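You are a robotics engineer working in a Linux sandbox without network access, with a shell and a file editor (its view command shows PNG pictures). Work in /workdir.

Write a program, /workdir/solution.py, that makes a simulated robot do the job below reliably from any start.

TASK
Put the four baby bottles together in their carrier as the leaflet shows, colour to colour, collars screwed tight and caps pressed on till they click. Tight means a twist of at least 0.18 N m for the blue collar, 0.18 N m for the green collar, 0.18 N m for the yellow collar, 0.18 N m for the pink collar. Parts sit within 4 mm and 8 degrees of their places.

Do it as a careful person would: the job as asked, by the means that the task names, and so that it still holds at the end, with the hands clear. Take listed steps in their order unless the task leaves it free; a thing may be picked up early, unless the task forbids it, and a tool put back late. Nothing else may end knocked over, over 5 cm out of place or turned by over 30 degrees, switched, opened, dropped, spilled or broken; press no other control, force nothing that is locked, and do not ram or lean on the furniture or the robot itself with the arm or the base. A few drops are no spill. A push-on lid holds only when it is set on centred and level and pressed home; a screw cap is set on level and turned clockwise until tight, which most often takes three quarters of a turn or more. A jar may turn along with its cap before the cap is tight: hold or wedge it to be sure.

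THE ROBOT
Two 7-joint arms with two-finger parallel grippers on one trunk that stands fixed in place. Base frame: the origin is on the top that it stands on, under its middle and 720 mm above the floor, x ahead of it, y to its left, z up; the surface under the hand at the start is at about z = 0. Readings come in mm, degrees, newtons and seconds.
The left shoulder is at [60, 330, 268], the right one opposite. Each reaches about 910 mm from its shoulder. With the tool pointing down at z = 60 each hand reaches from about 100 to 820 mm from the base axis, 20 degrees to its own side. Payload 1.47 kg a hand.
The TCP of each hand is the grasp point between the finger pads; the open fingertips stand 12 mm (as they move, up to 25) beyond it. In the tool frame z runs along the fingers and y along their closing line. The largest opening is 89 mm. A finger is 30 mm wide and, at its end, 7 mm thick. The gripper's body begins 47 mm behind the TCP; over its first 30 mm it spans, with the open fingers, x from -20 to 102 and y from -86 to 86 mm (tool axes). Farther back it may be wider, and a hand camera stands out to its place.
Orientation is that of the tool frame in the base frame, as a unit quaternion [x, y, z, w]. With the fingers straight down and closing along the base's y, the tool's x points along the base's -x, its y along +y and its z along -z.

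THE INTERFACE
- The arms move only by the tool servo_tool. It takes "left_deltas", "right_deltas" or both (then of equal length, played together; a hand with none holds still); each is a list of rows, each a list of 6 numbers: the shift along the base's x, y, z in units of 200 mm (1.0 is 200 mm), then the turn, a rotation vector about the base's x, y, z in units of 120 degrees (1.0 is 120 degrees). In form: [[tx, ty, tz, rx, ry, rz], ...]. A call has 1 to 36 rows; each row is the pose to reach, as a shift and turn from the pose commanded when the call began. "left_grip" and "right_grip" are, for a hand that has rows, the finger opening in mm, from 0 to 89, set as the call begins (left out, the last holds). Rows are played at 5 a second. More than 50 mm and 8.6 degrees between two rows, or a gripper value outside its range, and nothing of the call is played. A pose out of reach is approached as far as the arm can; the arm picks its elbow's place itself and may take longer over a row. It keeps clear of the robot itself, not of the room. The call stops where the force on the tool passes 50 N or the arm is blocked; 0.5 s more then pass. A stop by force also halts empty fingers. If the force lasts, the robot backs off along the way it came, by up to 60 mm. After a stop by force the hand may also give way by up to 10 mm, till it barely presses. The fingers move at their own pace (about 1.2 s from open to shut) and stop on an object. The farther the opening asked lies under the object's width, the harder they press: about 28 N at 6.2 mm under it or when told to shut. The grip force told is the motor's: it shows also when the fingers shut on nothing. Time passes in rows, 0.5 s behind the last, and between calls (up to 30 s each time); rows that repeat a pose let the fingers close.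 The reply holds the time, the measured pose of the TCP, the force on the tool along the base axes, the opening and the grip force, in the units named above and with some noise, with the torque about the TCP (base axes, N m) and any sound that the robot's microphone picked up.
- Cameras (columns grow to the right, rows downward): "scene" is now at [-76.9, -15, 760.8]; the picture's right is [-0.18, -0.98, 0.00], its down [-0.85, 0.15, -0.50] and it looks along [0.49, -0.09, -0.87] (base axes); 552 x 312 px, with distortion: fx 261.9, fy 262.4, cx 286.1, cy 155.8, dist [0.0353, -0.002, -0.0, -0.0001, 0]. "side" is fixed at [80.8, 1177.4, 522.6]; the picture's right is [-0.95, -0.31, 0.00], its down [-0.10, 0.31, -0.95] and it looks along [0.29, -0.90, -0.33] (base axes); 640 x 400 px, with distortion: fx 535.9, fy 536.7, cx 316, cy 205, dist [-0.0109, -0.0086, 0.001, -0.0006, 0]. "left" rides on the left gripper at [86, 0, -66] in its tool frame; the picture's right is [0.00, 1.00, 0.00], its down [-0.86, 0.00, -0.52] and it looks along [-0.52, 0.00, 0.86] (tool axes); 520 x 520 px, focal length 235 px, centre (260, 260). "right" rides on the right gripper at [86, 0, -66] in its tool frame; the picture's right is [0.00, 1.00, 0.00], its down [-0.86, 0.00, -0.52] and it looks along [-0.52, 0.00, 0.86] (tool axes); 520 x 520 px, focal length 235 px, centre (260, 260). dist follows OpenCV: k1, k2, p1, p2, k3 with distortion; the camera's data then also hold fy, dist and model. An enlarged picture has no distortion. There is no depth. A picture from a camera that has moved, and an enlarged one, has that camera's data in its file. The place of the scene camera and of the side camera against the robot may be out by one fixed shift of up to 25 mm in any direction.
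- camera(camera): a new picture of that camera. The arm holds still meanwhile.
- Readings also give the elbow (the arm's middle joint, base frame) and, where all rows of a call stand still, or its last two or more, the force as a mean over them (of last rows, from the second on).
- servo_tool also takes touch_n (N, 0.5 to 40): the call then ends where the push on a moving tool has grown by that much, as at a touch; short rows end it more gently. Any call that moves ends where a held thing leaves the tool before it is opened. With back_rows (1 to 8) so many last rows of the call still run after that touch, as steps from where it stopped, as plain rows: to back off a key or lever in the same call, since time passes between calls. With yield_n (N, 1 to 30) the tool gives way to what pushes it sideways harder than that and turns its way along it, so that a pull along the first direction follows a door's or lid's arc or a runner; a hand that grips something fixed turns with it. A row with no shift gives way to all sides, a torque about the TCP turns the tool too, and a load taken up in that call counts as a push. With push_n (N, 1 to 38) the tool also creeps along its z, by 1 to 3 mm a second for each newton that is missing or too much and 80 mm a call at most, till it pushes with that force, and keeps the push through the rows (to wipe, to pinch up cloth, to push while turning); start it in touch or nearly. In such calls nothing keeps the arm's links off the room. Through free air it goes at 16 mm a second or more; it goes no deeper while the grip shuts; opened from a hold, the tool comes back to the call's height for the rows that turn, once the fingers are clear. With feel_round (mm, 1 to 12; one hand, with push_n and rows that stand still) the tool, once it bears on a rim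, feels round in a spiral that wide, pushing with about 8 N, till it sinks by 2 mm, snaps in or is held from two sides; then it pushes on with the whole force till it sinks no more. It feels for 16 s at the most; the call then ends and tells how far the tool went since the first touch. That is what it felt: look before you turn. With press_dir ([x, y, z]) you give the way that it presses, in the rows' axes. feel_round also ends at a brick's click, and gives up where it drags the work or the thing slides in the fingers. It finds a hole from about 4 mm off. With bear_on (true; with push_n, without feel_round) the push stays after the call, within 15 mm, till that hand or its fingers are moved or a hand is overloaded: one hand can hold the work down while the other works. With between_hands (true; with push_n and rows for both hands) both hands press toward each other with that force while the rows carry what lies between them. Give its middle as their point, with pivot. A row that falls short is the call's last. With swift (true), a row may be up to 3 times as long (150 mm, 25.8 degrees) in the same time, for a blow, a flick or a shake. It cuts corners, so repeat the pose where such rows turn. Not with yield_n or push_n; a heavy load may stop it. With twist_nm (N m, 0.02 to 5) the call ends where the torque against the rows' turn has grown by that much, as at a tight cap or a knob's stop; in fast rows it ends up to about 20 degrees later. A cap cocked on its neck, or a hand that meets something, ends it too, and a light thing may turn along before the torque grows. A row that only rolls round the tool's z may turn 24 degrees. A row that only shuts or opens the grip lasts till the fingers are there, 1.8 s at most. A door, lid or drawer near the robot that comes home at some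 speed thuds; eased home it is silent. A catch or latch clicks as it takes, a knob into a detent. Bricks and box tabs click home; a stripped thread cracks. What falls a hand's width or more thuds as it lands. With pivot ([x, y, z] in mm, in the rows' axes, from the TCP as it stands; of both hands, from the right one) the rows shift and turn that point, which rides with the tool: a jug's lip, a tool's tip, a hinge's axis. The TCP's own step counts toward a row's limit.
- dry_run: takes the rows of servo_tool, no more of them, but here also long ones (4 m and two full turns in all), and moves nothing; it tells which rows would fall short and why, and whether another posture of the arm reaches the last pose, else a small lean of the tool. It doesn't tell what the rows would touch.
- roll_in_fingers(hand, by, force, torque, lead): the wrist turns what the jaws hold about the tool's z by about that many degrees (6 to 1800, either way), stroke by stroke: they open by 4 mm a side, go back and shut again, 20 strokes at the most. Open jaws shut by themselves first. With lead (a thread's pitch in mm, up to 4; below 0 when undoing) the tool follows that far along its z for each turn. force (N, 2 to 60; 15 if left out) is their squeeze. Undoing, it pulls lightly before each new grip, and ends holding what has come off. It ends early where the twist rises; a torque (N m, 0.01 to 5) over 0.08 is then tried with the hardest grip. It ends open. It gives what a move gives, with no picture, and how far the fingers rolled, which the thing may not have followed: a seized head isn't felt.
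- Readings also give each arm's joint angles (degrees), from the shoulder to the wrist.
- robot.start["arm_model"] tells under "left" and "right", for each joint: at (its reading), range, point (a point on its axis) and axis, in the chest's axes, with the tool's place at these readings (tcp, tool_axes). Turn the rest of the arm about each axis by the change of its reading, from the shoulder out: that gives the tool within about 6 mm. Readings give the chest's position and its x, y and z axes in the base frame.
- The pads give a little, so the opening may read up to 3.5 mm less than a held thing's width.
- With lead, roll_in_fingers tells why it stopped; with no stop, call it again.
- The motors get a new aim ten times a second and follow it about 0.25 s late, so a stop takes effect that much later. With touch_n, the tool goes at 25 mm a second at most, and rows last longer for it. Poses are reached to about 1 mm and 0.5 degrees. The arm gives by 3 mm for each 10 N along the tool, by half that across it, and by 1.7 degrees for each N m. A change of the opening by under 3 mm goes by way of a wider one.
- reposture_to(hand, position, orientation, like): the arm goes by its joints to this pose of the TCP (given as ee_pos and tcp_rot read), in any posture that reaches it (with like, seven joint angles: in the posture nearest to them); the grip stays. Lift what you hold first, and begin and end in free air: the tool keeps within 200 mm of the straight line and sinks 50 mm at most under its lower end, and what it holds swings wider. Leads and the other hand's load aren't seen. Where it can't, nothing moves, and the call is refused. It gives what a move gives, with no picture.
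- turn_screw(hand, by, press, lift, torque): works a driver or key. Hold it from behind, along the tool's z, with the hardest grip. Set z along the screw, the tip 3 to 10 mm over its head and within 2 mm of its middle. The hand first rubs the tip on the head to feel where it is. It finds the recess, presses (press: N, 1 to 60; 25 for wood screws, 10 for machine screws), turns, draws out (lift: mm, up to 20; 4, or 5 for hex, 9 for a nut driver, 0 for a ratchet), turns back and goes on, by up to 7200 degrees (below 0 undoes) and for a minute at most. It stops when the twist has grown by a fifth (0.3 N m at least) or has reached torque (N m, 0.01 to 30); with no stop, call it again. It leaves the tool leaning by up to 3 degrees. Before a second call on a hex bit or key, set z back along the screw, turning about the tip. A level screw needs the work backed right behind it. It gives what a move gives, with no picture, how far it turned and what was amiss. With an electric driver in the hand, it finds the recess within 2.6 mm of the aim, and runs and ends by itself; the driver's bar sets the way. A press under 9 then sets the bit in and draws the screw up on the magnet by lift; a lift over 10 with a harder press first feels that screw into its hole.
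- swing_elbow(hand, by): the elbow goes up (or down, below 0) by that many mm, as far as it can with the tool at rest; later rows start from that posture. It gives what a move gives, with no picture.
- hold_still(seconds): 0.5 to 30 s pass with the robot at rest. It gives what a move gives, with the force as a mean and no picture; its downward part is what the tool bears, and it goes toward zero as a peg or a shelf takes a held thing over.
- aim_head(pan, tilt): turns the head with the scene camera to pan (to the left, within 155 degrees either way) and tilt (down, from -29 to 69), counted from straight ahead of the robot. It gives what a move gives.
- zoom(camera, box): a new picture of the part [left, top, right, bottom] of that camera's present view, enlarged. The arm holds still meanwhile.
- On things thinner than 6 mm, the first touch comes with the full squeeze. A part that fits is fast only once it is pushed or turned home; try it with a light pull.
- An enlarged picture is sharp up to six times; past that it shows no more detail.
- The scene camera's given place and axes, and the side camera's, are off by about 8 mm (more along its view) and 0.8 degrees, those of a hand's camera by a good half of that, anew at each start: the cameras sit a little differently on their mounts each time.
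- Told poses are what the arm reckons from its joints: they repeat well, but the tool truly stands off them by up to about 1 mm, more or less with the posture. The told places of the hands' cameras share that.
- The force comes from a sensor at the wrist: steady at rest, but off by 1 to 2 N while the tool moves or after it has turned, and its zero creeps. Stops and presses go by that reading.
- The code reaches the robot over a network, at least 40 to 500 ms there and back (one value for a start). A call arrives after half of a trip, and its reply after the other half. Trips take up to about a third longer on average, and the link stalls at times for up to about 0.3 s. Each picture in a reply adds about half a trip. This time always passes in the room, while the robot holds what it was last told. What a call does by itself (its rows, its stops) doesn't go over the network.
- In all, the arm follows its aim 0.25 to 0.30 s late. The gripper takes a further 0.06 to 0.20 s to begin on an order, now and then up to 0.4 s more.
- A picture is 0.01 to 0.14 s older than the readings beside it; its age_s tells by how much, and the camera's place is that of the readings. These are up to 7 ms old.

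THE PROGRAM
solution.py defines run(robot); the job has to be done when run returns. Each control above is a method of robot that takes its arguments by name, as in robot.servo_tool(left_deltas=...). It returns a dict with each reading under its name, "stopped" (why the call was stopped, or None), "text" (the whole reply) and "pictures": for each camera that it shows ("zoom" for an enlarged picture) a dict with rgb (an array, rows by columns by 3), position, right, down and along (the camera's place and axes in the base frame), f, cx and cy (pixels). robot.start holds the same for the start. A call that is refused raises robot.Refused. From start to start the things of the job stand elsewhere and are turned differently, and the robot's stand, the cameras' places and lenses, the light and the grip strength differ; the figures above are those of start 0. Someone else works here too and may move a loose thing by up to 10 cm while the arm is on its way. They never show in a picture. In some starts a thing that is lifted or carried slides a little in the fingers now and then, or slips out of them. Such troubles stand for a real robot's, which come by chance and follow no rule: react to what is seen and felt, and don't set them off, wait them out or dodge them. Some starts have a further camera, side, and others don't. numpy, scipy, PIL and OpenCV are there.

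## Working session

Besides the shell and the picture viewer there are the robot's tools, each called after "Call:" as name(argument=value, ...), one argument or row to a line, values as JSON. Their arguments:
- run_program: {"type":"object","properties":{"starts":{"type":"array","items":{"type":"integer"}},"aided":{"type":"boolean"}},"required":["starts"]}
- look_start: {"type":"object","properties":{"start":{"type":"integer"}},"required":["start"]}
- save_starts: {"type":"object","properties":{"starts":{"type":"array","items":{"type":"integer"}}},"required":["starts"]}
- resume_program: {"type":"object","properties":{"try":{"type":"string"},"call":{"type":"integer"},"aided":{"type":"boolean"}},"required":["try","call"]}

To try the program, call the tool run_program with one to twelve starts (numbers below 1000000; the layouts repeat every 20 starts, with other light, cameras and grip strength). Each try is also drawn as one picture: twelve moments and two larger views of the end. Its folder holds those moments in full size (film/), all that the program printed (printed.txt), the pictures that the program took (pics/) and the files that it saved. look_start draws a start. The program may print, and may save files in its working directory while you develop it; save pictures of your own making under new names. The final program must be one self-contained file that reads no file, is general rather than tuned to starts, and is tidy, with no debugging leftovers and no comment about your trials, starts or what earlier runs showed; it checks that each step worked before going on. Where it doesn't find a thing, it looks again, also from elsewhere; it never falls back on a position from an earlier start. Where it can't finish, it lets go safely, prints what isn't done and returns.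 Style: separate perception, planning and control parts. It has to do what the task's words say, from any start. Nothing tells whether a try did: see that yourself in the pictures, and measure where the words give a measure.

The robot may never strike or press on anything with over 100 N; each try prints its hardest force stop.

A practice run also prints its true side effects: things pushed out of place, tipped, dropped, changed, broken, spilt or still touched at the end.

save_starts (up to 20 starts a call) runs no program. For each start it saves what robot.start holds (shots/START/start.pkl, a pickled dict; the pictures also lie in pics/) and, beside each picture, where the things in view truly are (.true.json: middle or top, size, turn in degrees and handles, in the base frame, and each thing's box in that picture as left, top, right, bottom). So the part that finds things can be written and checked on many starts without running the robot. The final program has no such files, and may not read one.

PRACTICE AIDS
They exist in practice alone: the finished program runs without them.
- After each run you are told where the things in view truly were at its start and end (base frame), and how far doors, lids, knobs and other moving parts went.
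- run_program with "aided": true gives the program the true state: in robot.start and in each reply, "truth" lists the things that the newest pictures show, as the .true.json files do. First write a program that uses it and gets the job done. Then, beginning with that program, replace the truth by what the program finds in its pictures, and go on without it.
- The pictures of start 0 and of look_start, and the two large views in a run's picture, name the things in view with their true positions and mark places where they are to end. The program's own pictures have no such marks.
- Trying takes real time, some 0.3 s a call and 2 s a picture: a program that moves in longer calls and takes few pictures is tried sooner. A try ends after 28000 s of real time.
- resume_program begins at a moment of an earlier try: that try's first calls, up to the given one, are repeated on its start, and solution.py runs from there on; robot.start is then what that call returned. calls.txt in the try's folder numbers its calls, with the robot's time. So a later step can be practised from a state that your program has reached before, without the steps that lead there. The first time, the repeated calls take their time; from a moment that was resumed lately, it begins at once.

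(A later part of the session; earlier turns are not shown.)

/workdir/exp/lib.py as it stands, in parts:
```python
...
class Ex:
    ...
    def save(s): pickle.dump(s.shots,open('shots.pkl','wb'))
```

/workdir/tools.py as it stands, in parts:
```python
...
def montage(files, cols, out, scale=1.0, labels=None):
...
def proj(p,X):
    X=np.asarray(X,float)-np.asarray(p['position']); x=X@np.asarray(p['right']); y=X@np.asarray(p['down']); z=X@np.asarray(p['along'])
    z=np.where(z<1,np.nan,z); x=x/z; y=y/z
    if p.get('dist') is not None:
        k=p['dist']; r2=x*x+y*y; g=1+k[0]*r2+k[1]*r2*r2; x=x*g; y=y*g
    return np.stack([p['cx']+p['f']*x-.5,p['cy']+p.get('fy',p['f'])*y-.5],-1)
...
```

View /workdir/view/a.png

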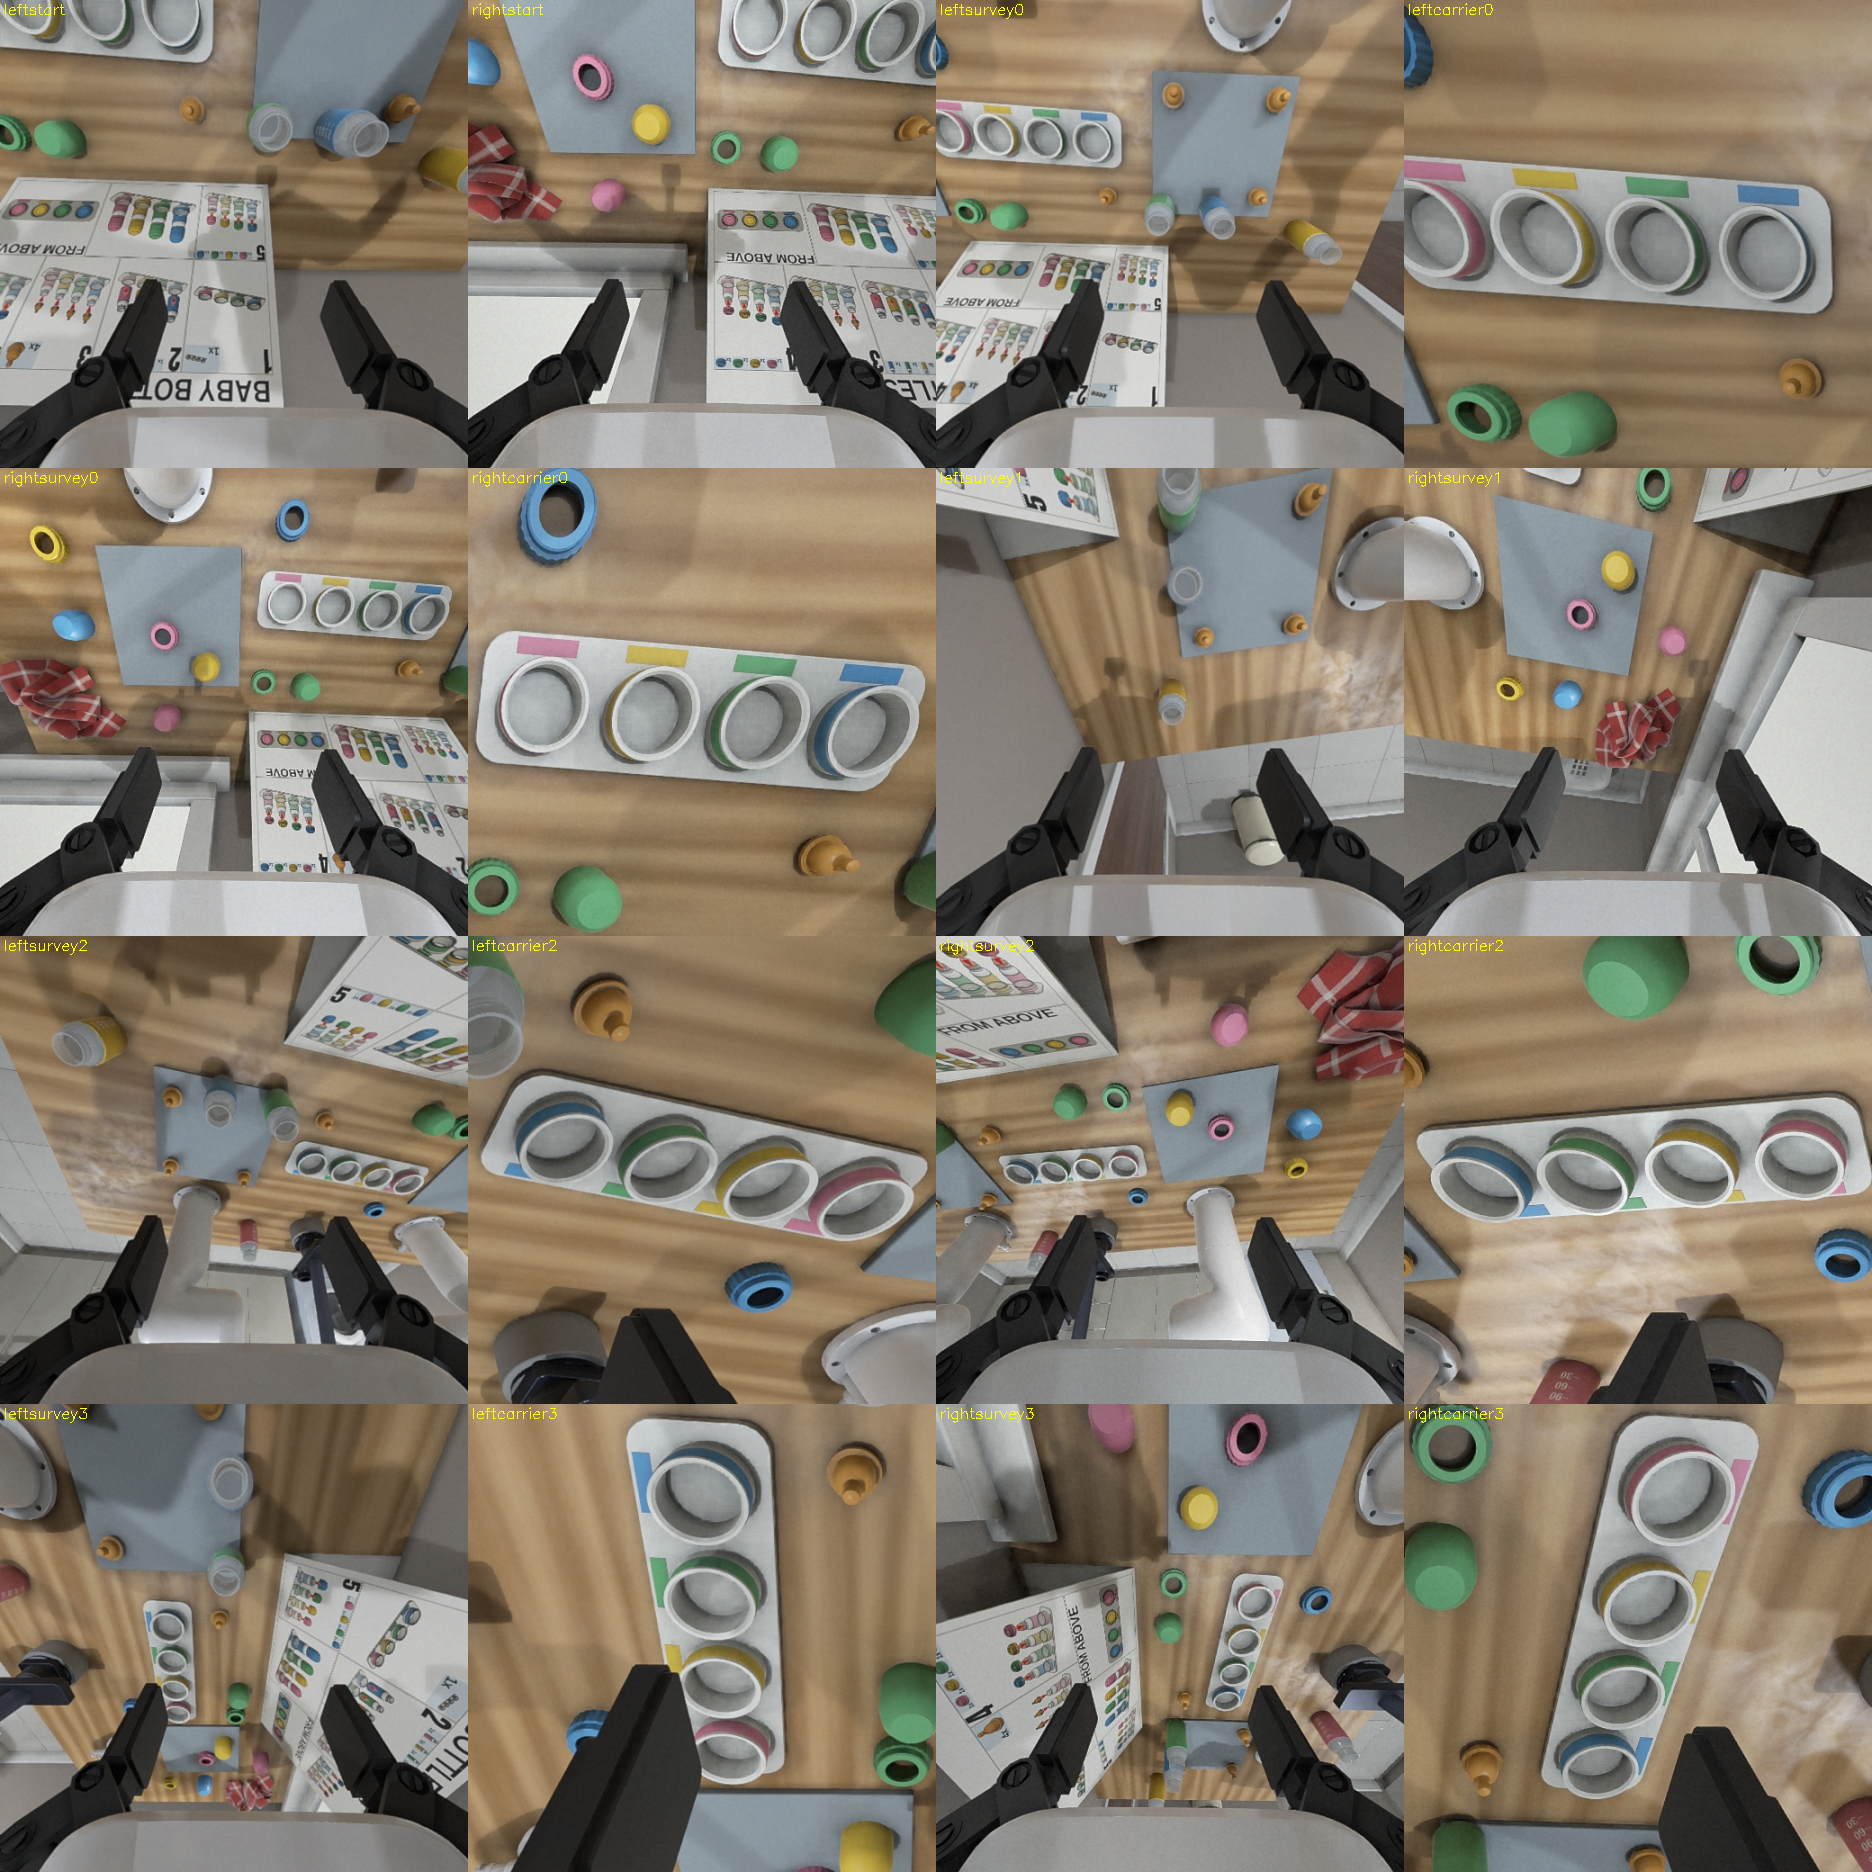

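```bash
cd /workdir; cat > exp/col.py <<'EOF'
import pickle, numpy as np, cv2, sys
sys.path.insert(0,'.'); import tools
from PIL import Image
L=pickle.load(open('layouts.pkl','rb'))
views=[]
for i in range(20):
    P=pickle.load(open(f'shots/{i}/start.pkl','rb'))['pictures']
    views+=[(i,P['left']),(i,P['right'])]
for i in (8,9,14):
    views+=[(i,s) for s in pickle.load(open(f'runs/011_start{i}/shots.pkl','rb')) if s['tag'].startswith('survey')]
def chroma(rgb):
    l=np.log(cv2.GaussianBlur(rgb.astype(np.float32),(0,0),.8)+6)
    return np.stack([l[...,0]-l[...,1],(l[...,0]+l[...,1])/2-l[...,2]],-1)
col={'blue':(0,120,255),'green':(0,220,0),'yellow':(255,255,0),'pink':(255,120,200),'rubber':(255,128,0)}
ims=[np.zeros((900,900,3),np.uint8) for _ in range(2)]
def plot(im,c,k):
    u=np.clip((c[:,0]*400+420).astype(int),0,899); v=np.clip((620-c[:,1]*330).astype(int),0,899); im[v,u]=k
W=[]
for i,p in views:
    c=chroma(p['rgb']); top=c[:300].reshape(-1,2)
    w=top[(top[:,0]>.1)&(top[:,0]<.55)&(top[:,1]>.25)&(top[:,1]<.95)]; wood=np.median(w,0); W.append(wood)
    s=top[np.random.choice(len(top),1500)]
    plot(ims[0],s,(90,90,90)); plot(ims[1],s-wood+[.3,.55],(90,90,90))
for (i,p),wood in zip(views,W):
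    c=chroma(p['rgb'])
    for t in L[i]:
        n=t['name'].split()[0]
        if n not in col or t['tilt']>20: continue
        x=np.array(t['centre']); d=np.array(p['position'])-x; a=np.arctan2(d[1],d[0])+np.random.uniform(-.9,.9,40)
        z0=t['foot_top_z'][0]
        r,z=(25,np.random.uniform(20,60,40)) if 'baby' in t['name'] else (np.random.uniform(0,12,40),np.full(40,36)) if 'cap' in t['name'] else (18,np.full(40,19)) if 'collar' in t['name'] else (np.random.uniform(0,7,40),np.full(40,18))
        if 'baby' in t['name'] and np.hypot(d[0],d[1])<150: continue
        uv=tools.proj(p,np.c_[x[0]+r*np.cos(a),x[1]+r*np.sin(a),z0+z])
        ok=(uv[:,0]>0)&(uv[:,0]<519)&(uv[:,1]>0)&(uv[:,1]<300); uv=np.round(uv[ok]).astype(int)
        s=c[uv[:,1],uv[:,0]]; plot(ims[0],s,col[n]); plot(ims[1],s-wood+[.3,.55],col[n])
for im in ims:
    for g in np.arange(-1,1.1,.25):
        im[:,int(g*400+420)][::6]=(0,255,255) if g==0 else (60,100,100)
    for g in np.arange(-.75,1.9,.25):
        im[int(620-g*330)][::6]=(0,255,255) if g==0 else (60,100,100)
Image.fromarray(np.hstack(ims)).save('view/a.png'); W=np.array(W); print(W.min(0),W.max(0),np.median(W,0)); print(np.round(W[40:],2).tolist())
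EOF
python exp/col.py
```

```text
[0.12994623 0.32223272] [0.27247214 0.523726  ] [0.20181465 0.39114547]
[[0.17000000178813934, 0.3499999940395355], [0.17000000178813934, 0.36000001430511475], [0.17000000178813934, 0.36000001430511475], [0.17000000178813934, 0.36000001430511475], [0.17000000178813934, 0.36000001430511475], [0.17000000178813934, 0.3499999940395355], [0.1899999976158142, 0.38999998569488525], [0.17000000178813934, 0.33000001311302185], [0.23000000417232513, 0.4399999976158142], [0.25999999046325684, 0.5], [0.2199999988079071, 0.41999998688697815], [0.25999999046325684, 0.5199999809265137], [0.23000000417232513, 0.44999998807907104], [0.27000001072883606, 0.5199999809265137], [0.23000000417232513, 0.46000000834465027], [0.25999999046325684, 0.49000000953674316], [0.1899999976158142, 0.3499999940395355], [0.20000000298023224, 0.3799999952316284], [0.1899999976158142, 0.36000001430511475], [0.20000000298023224, 0.3700000047683716], [0.1899999976158142, 0.3499999940395355], [0.2199999988079071, 0.41999998688697815], [0.20000000298023224, 0.3799999952316284], [0.20999999344348907, 0.38999998569488525]]
```

View /workdir/view/a.png

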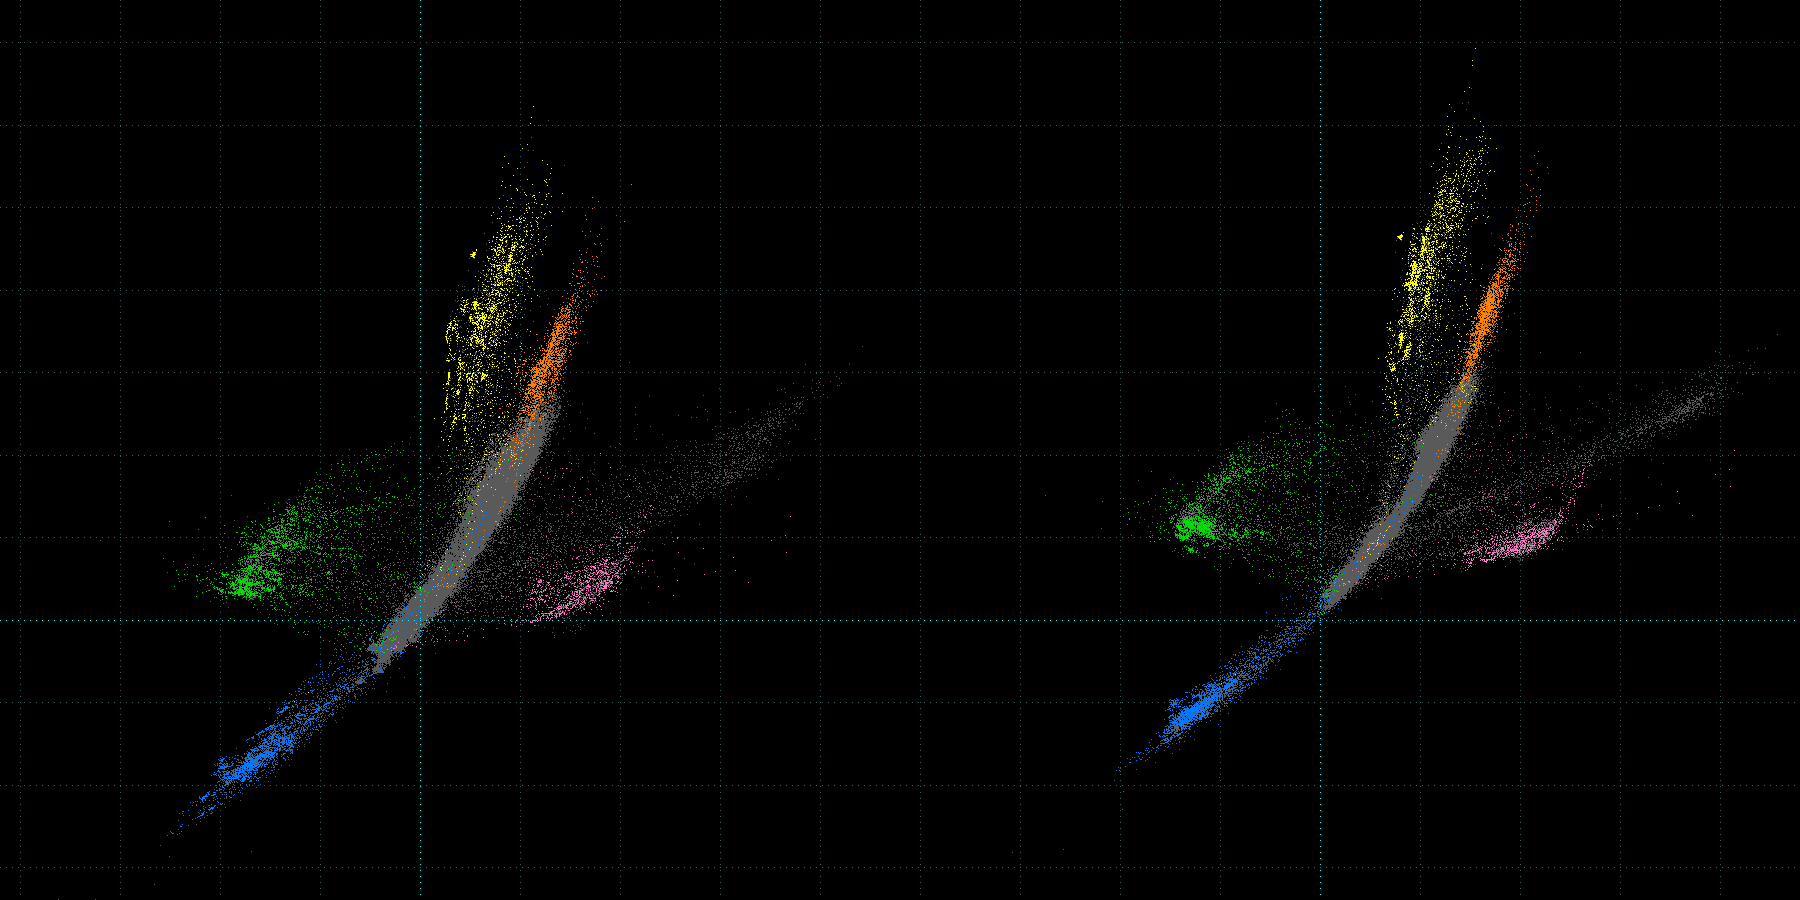

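```bash
cd /workdir; cat > src/a_models.py <<'EOF'
"""Assemble four baby bottles in their carrier: bottles, teats, collars, caps.

Sections: models of the things, perception, planning, control, the job.
Lengths are in mm, angles in degrees, places in the robot's base frame.
"""
from dataclasses import dataclass, field, replace

import cv2
import numpy as np
from scipy import ndimage
from scipy.spatial.transform import Rotation

# ======================================================================================
# Models of the things
# ======================================================================================

UP = np.array([0.0, 0.0, 1.0])
HANDS = ("left", "right")
COLOURS = ("blue", "green", "yellow", "pink")
PAINTS = COLOURS + ("amber",)
UNPAINTED = -1


def unit(v):
    v = np.asarray(v, float)
    return v / np.maximum(np.linalg.norm(v, axis=-1, keepdims=True), 1e-9)


def angle_between(a, b):
    return float(np.degrees(np.arccos(np.clip(unit(a) @ unit(b), -1, 1))))


def about(axis, degrees):
    """Rotation matrix for a turn about an axis."""
    return Rotation.from_rotvec(unit(axis) * np.radians(degrees)).as_matrix()


def swing(a, b):
    """The smallest rotation that takes direction a to direction b."""
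    axis = np.cross(a, b)
    if np.linalg.norm(axis) < 1e-6:
        axis = np.cross(a, np.eye(3)[np.argmin(np.abs(a))])
    return about(axis, angle_between(a, b))


def heading(degrees):
    return np.array([np.cos(np.radians(degrees)), np.sin(np.radians(degrees)), 0.0])


def box_distance(points, low, high):
    """Signed distance from points to an axis-aligned box."""
    out = np.maximum(np.asarray(low) - points, points - np.asarray(high))
    return np.linalg.norm(np.maximum(out, 0), axis=-1) + np.minimum(out.max(-1), 0)


@dataclass
class Edges:
    """Points on the edges that a camera should see of a body.

    inward leads from each point onto the painted side, where paint names one."""
    points: np.ndarray
    tangents: np.ndarray
    inward: np.ndarray
    paint: np.ndarray

    def __getitem__(self, keep):
        return Edges(self.points[keep], self.tangents[keep], self.inward[keep], self.paint[keep])

    def moved(self, frame, origin):
        return Edges(self.points @ frame.T + origin, self.tangents @ frame.T, self.inward @ frame.T, self.paint)

    @staticmethod
    def join(pieces):
        return Edges(*(np.concatenate([getattr(p, name) for p in pieces])
                       for name in ("points", "tangents", "inward", "paint")))

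    @staticmethod
    def polygon(corners, spacing, paint):
        corners = np.asarray(corners, float)
        pieces = []
        for a, b in zip(corners, np.roll(corners, -1, 0)):
            n = max(2, int(np.linalg.norm(b - a) / spacing))
            points = a + np.outer((np.arange(n) + 0.5) / n, b - a)
            pieces.append(Edges(points, np.tile(unit(b - a), (n, 1)), unit(corners.mean(0) - points),
                                np.full(n, paint)))
        return Edges.join(pieces)


class Shape:
    """A body of revolution, given by (radius, height) pairs from its foot to its top."""

    def __init__(self, profile, painted=None, top_bore=0.0, foot_bore=0.0):
        self.profile = np.array([(foot_bore, 0.0), *profile, (top_bore, profile[-1][1])], float)
        self.radius, self.height = self.profile.max(0)
        self.painted = painted or (0.0, self.height)
        self.steps = np.diff(self.profile, axis=0)
        self.normals = unit(self.steps[:, ::-1] * [1, -1])
        middles = self.profile[:-1, 1] + self.steps[:, 1] / 2
        self.coloured = (middles >= self.painted[0]) & (middles <= self.painted[1])
        self.heights = self.profile[1:-1, 1] + 1e-4 * np.arange(len(profile))

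    def radius_at(self, z):
        return np.interp(z, self.heights, self.profile[1:-1, 0])

    def contains(self, points, span=None, skin=0.5):
        low, high = span or (0.0, self.height)
        z = points[..., 2]
        inside = np.hypot(points[..., 0], points[..., 1]) < self.radius_at(z) - skin
        return inside & (z > low + skin) & (z < high - skin)

    def distance(self, points):
        """Signed distance from points, in the shape's frame, to its solid."""
        flat = np.stack([np.hypot(points[:, 0], points[:, 1]), points[:, 2]], -1)
        starts = self.profile[:-1].copy()
        steps = self.steps.copy()
        starts[0, 0], steps[0, 0], steps[-1, 0] = 0.0, self.profile[1, 0], -self.profile[-2, 0]
        offset = flat[:, None] - starts
        along = np.clip((offset * steps).sum(-1) / (steps * steps).sum(-1), 0, 1)
        gap = np.linalg.norm(offset - along[..., None] * steps, axis=-1).min(1)
        return np.where(self.contains(points, skin=0.0), -gap, gap)

    def surface(self, around=12, spacing=10.0):
        """Points spread over the outside."""
        z = np.union1d(self.heights, np.arange(0, self.height, spacing))
        ring = np.array([heading(a) for a in np.arange(around) * 360 / around])
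        return (self.radius_at(z)[:, None, None] * ring + z[:, None, None] * UP).reshape(-1, 3)

    def edges(self, eye, paint, spacing):
        """Outlines and creases as seen from eye, in the shape's frame."""
        edges = Edges.join([self._circles(eye, paint, spacing), self._flanks(eye, paint, spacing)])
        sight = unit(eye - edges.points)[:, None] * np.geomspace(1.5, self.height + self.radius, 24)[:, None]
        hidden = self.contains(edges.points[:, None] + sight).any(1)
        backed = self.contains(edges.points[:, None] - sight, self.painted).any(1)
        on_rim = np.abs((edges.points[:, 2, None] - self.painted)).min(1) < 0.01
        inner = backed & ~(on_rim & (not self.coloured.all()))
        edges.paint = np.where(inner, UNPAINTED, edges.paint)
        return edges[~hidden]

    def _circles(self, eye, paint, spacing):
        pieces = []
        last = len(self.steps) - 1
        for j, (r, z) in enumerate(self.profile):
            if r == 0:
                continue
            count = max(8, int(2 * np.pi * r / spacing))
            turn = (np.arange(count) + 0.5) * 2 * np.pi / count
            out = np.stack([np.cos(turn), np.sin(turn), 0 * turn], 1)
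            points = r * out + z * UP
            below, above = max(j - 1, 0), min(j, last)
            lit = [((self.normals[k, 0] * out + self.normals[k, 1] * UP) * unit(eye - points)).sum(1) > 0.03
                   for k in (below, above)]
            a, b = self.normals[below], self.normals[above]
            sharp = below == above or a @ b < 0.88 or self.coloured[below] != self.coloured[above]
            convex = a[0] * b[1] - a[1] * b[0] > 0
            keep = (lit[0] & lit[1] & sharp) | ((lit[0] != lit[1]) & convex)
            tinted = [lit[0] & self.coloured[below], lit[1] & self.coloured[above]]
            step = unit(np.where(tinted[0][:, None], -self.steps[below], self.steps[above]))
            pieces.append(Edges(points, np.cross(UP, out), step[:, :1] * out + step[:, 1:] * UP,
                                np.where(tinted[0] != tinted[1], paint, UNPAINTED))[keep])
        return Edges.join(pieces)

    def _flanks(self, eye, paint, spacing):
        pieces = [Edges(*np.zeros((3, 0, 3)), np.zeros(0, int))]
        bearing, reach = np.degrees(np.arctan2(eye[1], eye[0])), np.hypot(eye[0], eye[1])
        for (r, z), step, (nr, nz), coloured in zip(self.profile, self.steps, self.normals, self.coloured):
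            count = int(round(np.linalg.norm(step) / spacing))
            graze = nr * r + nz * (z - eye[2])
            if count == 0 or abs(graze) >= nr * reach:
                continue
            along = (np.arange(count) + 0.5) / count
            for side in (-1, 1):
                out = heading(bearing + side * np.degrees(np.arccos(graze / (nr * reach))))
                line = step[0] * out + step[1] * UP
                pieces.append(Edges(r * out + z * UP + np.outer(along, line), np.tile(unit(line), (count, 1)),
                                    np.tile(-nr * out - nz * UP, (count, 1)),
                                    np.full(count, paint if coloured else UNPAINTED)))
        return Edges.join(pieces)


#SHAPES


@dataclass(eq=False)
class Part:
    """A bottle, teat, collar or cap: where the middle of its foot is and where its axis points."""
    kind: str
    colour: str
    origin: np.ndarray
    axis: np.ndarray = field(default_factory=UP.copy)

    @property
    def name(self):
        return "teat" if self.kind == "teat" else f"{self.colour} {self.kind}"

    @property
    def shape(self):
        return SHAPES[self.kind]

    @property
    def frame(self):
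        return swing(UP, self.axis)

    @property
    def middle(self):
        return self.at(self.shape.height / 2)

    @property
    def size(self):
        return np.hypot(self.shape.radius, self.shape.height / 2)

    @property
    def tilt(self):
        return angle_between(self.axis, UP)

    @property
    def lowest(self):
        r, z = self.shape.profile.T
        return self.origin[2] + (z * self.axis[2] - r * np.hypot(*self.axis[:2])).min()

    def at(self, height):
        return self.origin + height * self.axis

    def moved(self, rotation, shift):
        return replace(self, origin=rotation @ self.origin + shift, axis=rotation @ self.axis)

    def surface(self):
        return self.shape.surface() @ self.frame.T + self.origin

    def contains(self, points):
        return self.shape.contains((points - self.origin) @ self.frame)

    def distance(self, points):
        return self.shape.distance((points - self.origin) @ self.frame)

    def edges(self, eye, spacing):
        frame = self.frame
        return self.shape.edges((eye - self.origin) @ frame, PAINTS.index(self.colour), spacing).moved(frame, self.origin)


@dataclass(eq=False)
class Carrier:
    """The plate with its row of wells; its x runs along the row, its y toward the labels."""
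    origin: np.ndarray
    frame: np.ndarray
    colours: tuple

    FLOOR = 8.0
    PITCH = 80.0
    PLATE = np.array([[-165.0, -42.0, 0.0], [165.0, 48.0, 8.0]])
    LABEL = np.array([[-21.5, 33.3, 8.0], [21.5, 33.3, 8.0], [21.5, 44.3, 8.0], [-21.5, 44.3, 8.0]])
    size = 175.0

    @property
    def middle(self):
        return self.origin + self.FLOOR * UP

    def _slot(self, colour):
        return np.array([(self.colours.index(colour) - 1.5) * self.PITCH, 0.0, self.FLOOR])

    def well(self, colour):
        """The middle of that well's floor."""
        return self.origin + self.frame @ self._slot(colour)

    def moved(self, rotation, shift):
        return replace(self, origin=rotation @ self.origin + shift, frame=rotation @ self.frame)

    def _from_nearest_well(self, points):
        local = (points - self.origin) @ self.frame - self.FLOOR * UP
        local[..., 0] -= (np.clip(np.round(local[..., 0] / self.PITCH + 1.5), 0, 3) - 1.5) * self.PITCH
        return local

    def contains(self, points):
        return WELL.contains(self._from_nearest_well(points))

    def distance(self, points):
        plate = box_distance((points - self.origin) @ self.frame, *self.PLATE)
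        return np.minimum(plate, WELL.distance(self._from_nearest_well(points)))

    def edges(self, eye, spacing):
        local = (eye - self.origin) @ self.frame
        pieces = []
        for colour in self.colours:
            slot, paint = self._slot(colour), PAINTS.index(colour)
            ring = WELL.edges(local - slot, paint, spacing)
            pieces.append(ring[ring.points[:, 2] > 1].moved(np.eye(3), slot))
            pieces.append(Edges.polygon(self.LABEL + [slot[0], 0, 0], spacing, paint))
        edges = Edges.join(pieces).moved(self.frame, self.origin)
        return edges[~blocked(edges.points, eye, [self])]


def blocked(points, eye, bodies):
    """Which of the points the bodies hide from eye."""
    hidden = np.zeros(len(points), bool)
    sight = unit(eye - points)
    for body in bodies:
        nearest = ((body.middle - points) * sight).sum(1)
        passing = np.linalg.norm(points + nearest[:, None] * sight - body.middle, axis=1)
        ask = (passing < body.size) & (nearest > -body.size) & ~hidden
        if ask.any():
            start = np.maximum(nearest[ask] - body.size, 2.0)
            along = start[:, None] + np.linspace(0, min(2 * body.size, 130), 28)
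            hidden[ask] = body.contains(points[ask, None] + along[..., None] * sight[ask, None]).any(1)
    return hidden


def finger_reach(opening):
    """How far the fingertips stand beyond the TCP: they swing forward as they close."""
    return 12 + np.sqrt(55 ** 2 - (35.465 - (88.9 - opening) / 2) ** 2) - 42.04


def gripper_boxes(opening):
    """The hand as boxes (low corner, high corner) in the tool frame."""
    pad, tip = opening / 2, finger_reach(opening)
    elbow = 66 + 0.23 * opening
    finger = [((-15, pad, tip - 10), (15, pad + 7, tip)),
              ((-15, pad, tip - 38), (15, pad + 13.5, tip - 10)),
              ((-17, pad + 2, tip - 56), (17, pad + 21, tip - 38)),
              ((-19, 15, tip - 66), (19, (pad + 21 + elbow) / 2, tip - 52)),
              ((-19, 15, tip - 96), (19, elbow, tip - 66))]
    mirrored = [((lo[0], -hi[1], lo[2]), (hi[0], -lo[1], hi[2])) for lo, hi in finger]
    body = [((-22, -50, -75), (22, 50, -47)), ((-37, -50, -150), (37, 50, -75)),
            ((-56, -30, -122), (-37, 30, -83)), ((37, -24, -135), (108, 24, -62))]
    return np.array(finger + mirrored + body, float)

EOF
cat > src/shapes.txt <<'EOF'
SHAPES = {
    "bottle": Shape([(23.5, 0), (25.5, 3), (26.0, 5), (26.0, 75), (25.0, 76), (25.0, 84), (18.0, 95), (18.0, 110)],
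                    painted=(0, 76), top_bore=16.0),
    "teat": Shape([(12.5, 0), (14.0, 3), (14.0, 7), (17.5, 7), (17.5, 10), (13.8, 10), (13.5, 20), (10.5, 26),
                   (5.0, 31), (5.8, 39), (4.2, 44)]),
    "collar": Shape([(24.7, 0), (24.7, 13.5), (21.8, 13.5), (21.8, 18), (20.7, 19.5)], top_bore=14.5, foot_bore=20.0),
    "cap": Shape([(25.0, 0), (25.0, 26), (21.5, 37), (14.5, 46)], foot_bore=22.0),
}
WELL = Shape([(30.7, 0), (30.7, 6), (30.8, 18), (30.7, 22)], painted=(6, 18), top_bore=28.0)
EOF
cat > src/b_fit.py <<'EOF'

# ======================================================================================
# Perception
# ======================================================================================


def soft_step(x, width):
    return np.clip(0.5 + x / (2 * width), 0, 1)


def tones(rgb):
    """Log brightness, redness and yellowness of each pixel."""
    r, g, b = np.log(cv2.GaussianBlur(rgb.astype(np.float32), (0, 0), 0.6) + 6).transpose(2, 0, 1)
    return np.dstack([(r + g + b) / 3, r - g, (r + g) / 2 - b])


def wood_tone(pictures):
    """The table's colour in a camera's pictures, against which all other colours are judged."""
    chroma = np.concatenate([tones(p["rgb"])[:300:3, ::3, 1:].reshape(-1, 2) for p in pictures])
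    red, yellow = chroma.T
    return np.median(chroma[(red > 0.1) & (red < 0.55) & (yellow > 0.25) & (yellow < 0.95)], 0)


def paint_shares(chroma):
    """How surely each pixel has each paint, from its redness and yellowness over the wood's."""
    red, yellow = chroma[..., 0], chroma[..., 1]
    off_grey = red - 0.52 * yellow
    rich = soft_step(yellow - 0.19, 0.1)
    reddish = soft_step(red - 0.17 * yellow + 0.005, 0.04)
    return np.dstack([
        soft_step(-0.6 * red - 0.8 * yellow - 0.69, 0.13) * soft_step(-yellow - 0.5, 0.08),
        soft_step(-off_grey - 0.22, 0.12) * soft_step(yellow + 0.5, 0.08) * soft_step(-red - 0.2, 0.06),
        rich * (1 - reddish) * soft_step(red + 0.25, 0.05),
        soft_step(off_grey - 0.19, 0.1) * soft_step(-yellow - 0.02, 0.07),
        rich * reddish * soft_step(0.12 + 0.3 * yellow - red, 0.05)]).astype(np.float32)


@dataclass
class Lens:
    """What has been learnt about one hand's camera: its colour cast, and its mount's error."""
    wood: np.ndarray
    error: np.ndarray = field(default_factory=lambda: np.zeros(6))


class View:
    """A picture from a hand camera, with the means to go between it and the room."""

    def __init__(self, picture, lens, tool, opening):
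        self.lens = lens
        self.told_eye = np.array(picture["position"], float)
        self.told_axes = Rotation.from_matrix(
            np.array([picture["right"], picture["down"], picture["along"]]).T).as_matrix()
        self.focal = picture["f"]
        self.centre = np.array([picture["cx"], picture["cy"]]) - 0.5
        self.extent = np.array(picture["rgb"].shape[1::-1])
        self.tones = tones(picture["rgb"])
        self.tones[..., 1:] -= lens.wood
        self.paints = paint_shares(self.tones[..., 1:])
        self.tool, self.opening = tool, opening
        self.remount()

    def remount(self):
        """Take over the lens's present correction."""
        self.eye = self.told_eye + self.told_axes @ self.lens.error[:3]
        self.axes = self.told_axes @ Rotation.from_rotvec(self.lens.error[3:]).as_matrix()
        self.open = self._unobstructed()

    def _unobstructed(self):
        mask = np.ones(self.extent[::-1], np.uint8)
        position, rotation = self.tool
        pick = np.array(np.meshgrid([0, 1], [0, 1], [0, 1])).reshape(3, -1).T
        for low, high in gripper_boxes(self.opening)[:-3]:
            corners = np.where(pick, high + 0.7, low - 0.7) @ rotation.T + position
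            if self.depth(corners).min() > 3:
                hull = cv2.convexHull(np.clip(self.project(corners), -2e4, 2e4).astype(np.int32))
                cv2.fillConvexPoly(mask, hull, 0)
        return mask

    def depth(self, points):
        return (points - self.eye) @ self.axes[:, 2]

    def project(self, points):
        local = (points - self.eye) @ self.axes
        depth = local[..., 2:]
        return np.where(depth > 1, self.centre + self.focal * local[..., :2] / np.maximum(depth, 1), -1e4)

    def sample(self, image, pixels, smooth=True):
        grid = pixels.reshape(-1, pixels.shape[-2], 2).astype(np.float32)
        mode = cv2.INTER_LINEAR if smooth else cv2.INTER_NEAREST
        layers = image.reshape(*image.shape[:2], -1)
        found = [cv2.remap(np.ascontiguousarray(layers[..., k:k + 4]), grid, None, mode).reshape(*grid.shape[:2], -1)
                 for k in range(0, layers.shape[2], 4)]
        return np.concatenate(found, -1).reshape(pixels.shape[:-1] + image.shape[2:])

    def sees(self, points):
        return self.sample(self.open, self.project(points), smooth=False) > 0


@dataclass
class Scan:
    """How much like each predicted edge the picture looks, at a row of offsets across it."""
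    view: View
    points: np.ndarray
    gradients: np.ndarray
    offsets: np.ndarray
    response: np.ndarray
    painted: np.ndarray
    contrast: np.ndarray

    REACH = 9
    BAND = 2


def scan_edges(view, body, others, step):
    """Search the picture across the body's visible edges, in steps of so many mm."""
    distance = np.linalg.norm(body.middle - view.eye)
    if view.depth(body.middle) < 0.3 * distance:
        return None
    step = max(step, 0.6 * view.depth(body.middle) / view.focal)
    edges = body.edges(view.eye, float(np.clip(2.5 * step, 2.5, 5.0)))
    edges = edges[view.sees(edges.points)] if len(edges.points) else edges
    edges = edges[~blocked(edges.points, view.eye, others)]
    if len(edges.points) < 8:
        return None
    pixels = view.project(edges.points)
    across = unit(view.project(edges.points + 0.1 * edges.tangents) - pixels)[:, ::-1] * [1, -1]
    inward = ((view.project(edges.points + 0.1 * edges.inward) - pixels) * across).sum(1)
    across *= np.where(inward > 0, -1, 1)[:, None]
    local = (edges.points - view.eye) @ view.axes
    gradients = np.c_[across, -(across * local[:, :2]).sum(1) / local[:, 2]] @ view.axes.T
    ticks = np.arange(-Scan.REACH - Scan.BAND, Scan.REACH + Scan.BAND + 1) * step
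    line = pixels[:, None] + (across * view.focal / local[:, 2:])[:, None] * ticks[:, None]

    def jump(values):
        count, band = 2 * Scan.REACH + 1, Scan.BAND
        return sum(values[:, k:k + count] - values[:, band + 1 + k:band + 1 + k + count] for k in range(band)) / band

    painted = edges.paint != UNPAINTED
    share = np.take_along_axis(view.sample(view.paints, line), edges.paint[:, None, None], 2)[..., 0]
    contrast = jump(share) * painted[:, None]
    change = np.linalg.norm(jump(view.sample(view.tones, line)) * [1.0, 2.0, 1.6], axis=2)
    change = change / (change + 0.25)
    inside = ndimage.uniform_filter1d(share, 3, axis=1)[:, :2 * Scan.REACH + 1]
    response = np.where(painted[:, None], change * (0.25 + 0.75 * inside) + 0.8 * contrast, 0.7 * change)
    clear = ndimage.minimum_filter1d(view.sample(view.open, line, smooth=False), 2 * Scan.BAND + 1, axis=1)
    response = np.maximum(response, 0) * clear[:, Scan.BAND:-Scan.BAND]
    return Scan(view, edges.points, gradients, ticks[Scan.BAND:-Scan.BAND], response, painted, contrast)


def match_edges(scan, expected, window):
    """The offset of the best edge near the expected one, and the weight it deserves."""
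    step = scan.offsets[1] - scan.offsets[0]
    nearness = np.exp(-0.5 * ((scan.offsets - expected[:, None]) / (window * step)) ** 2)
    padded = np.pad(scan.response, ((0, 0), (1, 1)), constant_values=np.inf)
    peaks = (scan.response >= padded[:, :-2]) & (scan.response > padded[:, 2:])
    rating = scan.response * peaks * nearness
    best = np.clip(rating.argmax(1), 1, len(scan.offsets) - 2)
    rows = np.arange(len(best))
    before, peak, after = (scan.response[rows, best + k] for k in (-1, 0, 1))
    found = scan.offsets[best] + step * np.clip(0.5 * (after - before) / (2 * peak - before - after + 1e-6), -1, 1)
    weight = np.minimum(rating[rows, best], 0.8) / (1 + ((found - expected) / (0.5 * window * step)) ** 2)
    return found, weight / (2.5 * step) ** 2


def solve_edges(scans, jacobians, stiffness, pull):
    """The small motion that lays the predicted edges on the seen ones, against a Gaussian prior."""
    motion = np.zeros(len(pull))
    for window in (7, 5, 3.5, 2.5, 2, 2):
        normal, target = stiffness.copy(), stiffness @ pull
        for scan, jacobian in zip(scans, jacobians):
            found, weight = match_edges(scan, jacobian @ motion, window)
            normal += (jacobian.T * weight) @ jacobian
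            target += (jacobian.T * weight) @ found
        motion = np.linalg.solve(normal, target)
    return motion


def motion_jacobian(scan, pivot):
    return np.c_[scan.gradients, np.cross(scan.points - pivot, scan.gradients)]


def looseness(shift, turn, frame=np.eye(3)):
    """A prior's stiffness from how far (mm, degrees) a body may be off along and about frame's axes."""
    stiffness = np.zeros((6, 6))
    stiffness[:3, :3] = frame / np.broadcast_to(shift, 3) ** 2 @ frame.T
    stiffness[3:, 3:] = frame / np.radians(np.broadcast_to(turn, 3)) ** 2 @ frame.T
    return stiffness


def fit_body(views, body, others, stiffness, steps):
    """Move the body till its edges lie on those in the pictures, searching ever more finely."""
    total = np.zeros(6)
    for step in steps:
        scans = [s for s in (scan_edges(v, body, others, step) for v in views) if s]
        if not scans:
            break
        pivot = body.middle
        motion = solve_edges(scans, [motion_jacobian(s, pivot) for s in scans], stiffness, -total)
        rotation = Rotation.from_rotvec(motion[3:]).as_matrix()
        body = body.moved(rotation, pivot + motion[:3] - rotation @ pivot)
        total += motion
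    return body

EOF
cat > build.sh <<'EOF'
#!/bin/bash
cd /workdir
python - <<'PY'
import glob
t=''.join(open(f).read() for f in sorted(glob.glob('src/[a-z]_*.py')))
t=t.replace('#SHAPES\n',open('src/shapes.txt').read())
open('built.py','w').write(t.rstrip()+'\n')
PY
EOF
chmod +x build.sh; ./build.sh
cat > exp/h.py <<'EOF'
import sys, pickle, numpy as np, cv2, time
sys.path.insert(0,'/workdir')
import built as B, tools
from scipy.spatial.transform import Rotation as Rot
np.set_printoptions(precision=2,suppress=True,linewidth=200)
def mkview(s,lens):
    h=s['cam']; st=s['st']
    v=B.View(s,lens,(np.array(st[h+'_ee_pos']),Rot.from_quat(st[h+'_tcp_rot']).as_matrix()),st[h+'_gripper_width']); v.rgb=s['rgb']; return v
def draw(v,bodies,others=(),scale=1,spacing=2.0,mask=True):
    im=cv2.resize(v.rgb,None,fx=scale,fy=scale,interpolation=cv2.INTER_CUBIC).copy()
    if mask:
        c,_=cv2.findContours(cv2.resize(1-v.open,None,fx=scale,fy=scale,interpolation=cv2.INTER_NEAREST),cv2.RETR_LIST,cv2.CHAIN_APPROX_NONE); cv2.drawContours(im,c,-1,(90,0,160),1)
    for b in bodies:
        e=b.edges(v.eye,spacing); e=e[~B.blocked(e.points,v.eye,[o for o in others if o is not b])]
        for p,k in zip((v.project(e.points)+.5)*scale-.5,e.paint):
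            if abs(p).max()<5000: cv2.circle(im,(int(p[0]*16),int(p[1]*16)),14,(255,0,0) if k>=0 else (0,255,255),-1,cv2.LINE_AA,4)
    return im
EOF
cat > exp/shape0.py <<'EOF'
from h import *
S3,S4,S8=[pickle.load(open(f'runs/{r}_start0/shots.pkl','rb')) for r in ('003','004','008')]
P=pickle.load(open('shots/0/start.pkl','rb'))['pictures']
lens={'left':B.Lens(B.wood_tone([P['left']]),np.r_[.8,.4,5.2,np.radians([.02,.2,.03])]),'right':B.Lens(B.wood_tone([P['right']]))}
def guess(s,name,kind,col):
    v=mkview(s,lens[s['cam']]); c=[t for t in s['st']['truth'] if name in t['name']]
    t=min(c,key=lambda t:np.linalg.norm(v.project(np.array(t['centre']))-260))
    p=B.Part(kind,col,np.array(t['centre'])-B.UP*B.SHAPES[kind].height/2)
    return v,p
T=('teat','teat','amber'); G=('green baby','bottle','green'); C=('green collar','collar','green'); K=('green bottle cap','cap','green')
CASES=[(S3[9],T),(S3[12],T),(S4[0],T),(S4[5],T),(S3[13],G),(S3[15],G),(S4[3],G),(S4[6],('pink collar','collar','pink')),(S4[8],C),(S4[10],C),(S8[2],K),(S8[4],K)]
if __name__=='__main__':
    ims=[]
    for s,a in CASES:
        v,p=guess(s,*a); t=time.time()
        q=B.fit_body([v],p,[],B.looseness(8,4),(1.5,.8,.4,.25,.2)); print(s['tag'],p.origin,q.origin,q.axis*57.3,round(time.time()-t,2))
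        ims.append(draw(v,[q],spacing=1.5))
    tools.montage(ims,4,'view/a.png',scale=.96)
EOF
PYTHONPATH=exp python exp/shape0.py
```

```text
Traceback (most recent call last):
  File "/workdir/exp/shape0.py", line 1, in <module>
    from h import *
  File "/workdir/exp/h.py", line 1, in <module>
    import sys, pickle, numpy as np, cv2, time
ModuleNotFoundError: No module named 'cv2'
```

View /workdir/view/a.png

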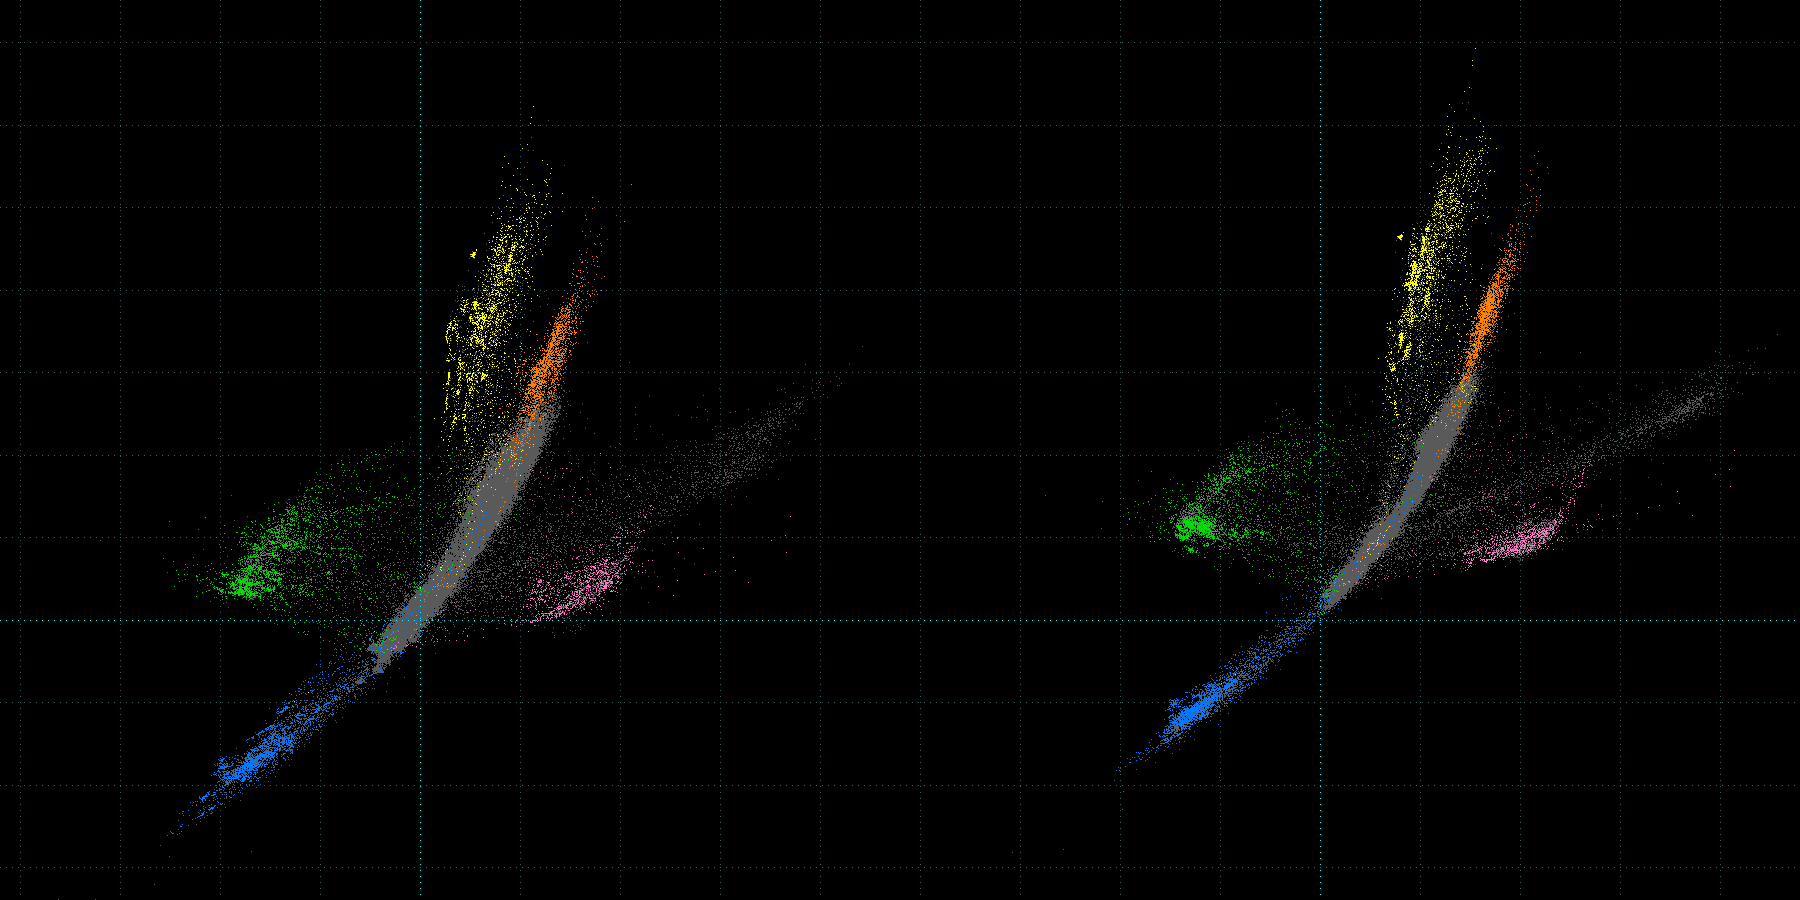

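```bash
cd /workdir; python exp/shape0.py
```

```text
teat [249.  60.   0.] [250.08  60.44  -2.42] [-3.84 -0.46 57.17] 0.03
teat side [350.  60. 224.] [347.56  56.47 223.89] [ 0.91 -2.19 57.25] 0.02
teat low [249.  60.   0.] [248.83  64.02  -3.08] [-1.22 -4.94 57.07] 0.02
teat on neck [373. -30. 111.] [374.45 -29.02 108.06] [-2.7   0.35 57.24] 0.02
bottle [481.  27.   0.] [483.98  28.66  -2.99] [-0.73 -0.17 57.3 ] 0.03
bottle side [359.  71. 185.] [355.81  63.76 182.43] [ 0.05  6.63 56.92] 0.03
neck [374. -30.   8.] [374.39 -28.57   2.76] [ 1.15 -0.15 57.29] 0.03
collar low [ 172.   -232.      0.25] [ 173.34 -229.55    1.02] [-0.14  0.52 57.3 ] 0.02
collar [ 363.   -617.      0.25] [ 363.2  -613.3     0.52] [-0.03 -0.16 57.3 ] 0.02
collar over [373.   -29.   166.25] [370.   -27.43 166.55] [ 0.07 -0.29 57.3 ] 0.02
cap [ 470. -147.    0.] [ 465.84 -145.04    1.98] [ 0.51 -0.22 57.3 ] 0.02
cap on [374. -28. 120.] [370.13 -26.18 122.89] [ 0.75 -0.08 57.3 ] 0.02
```

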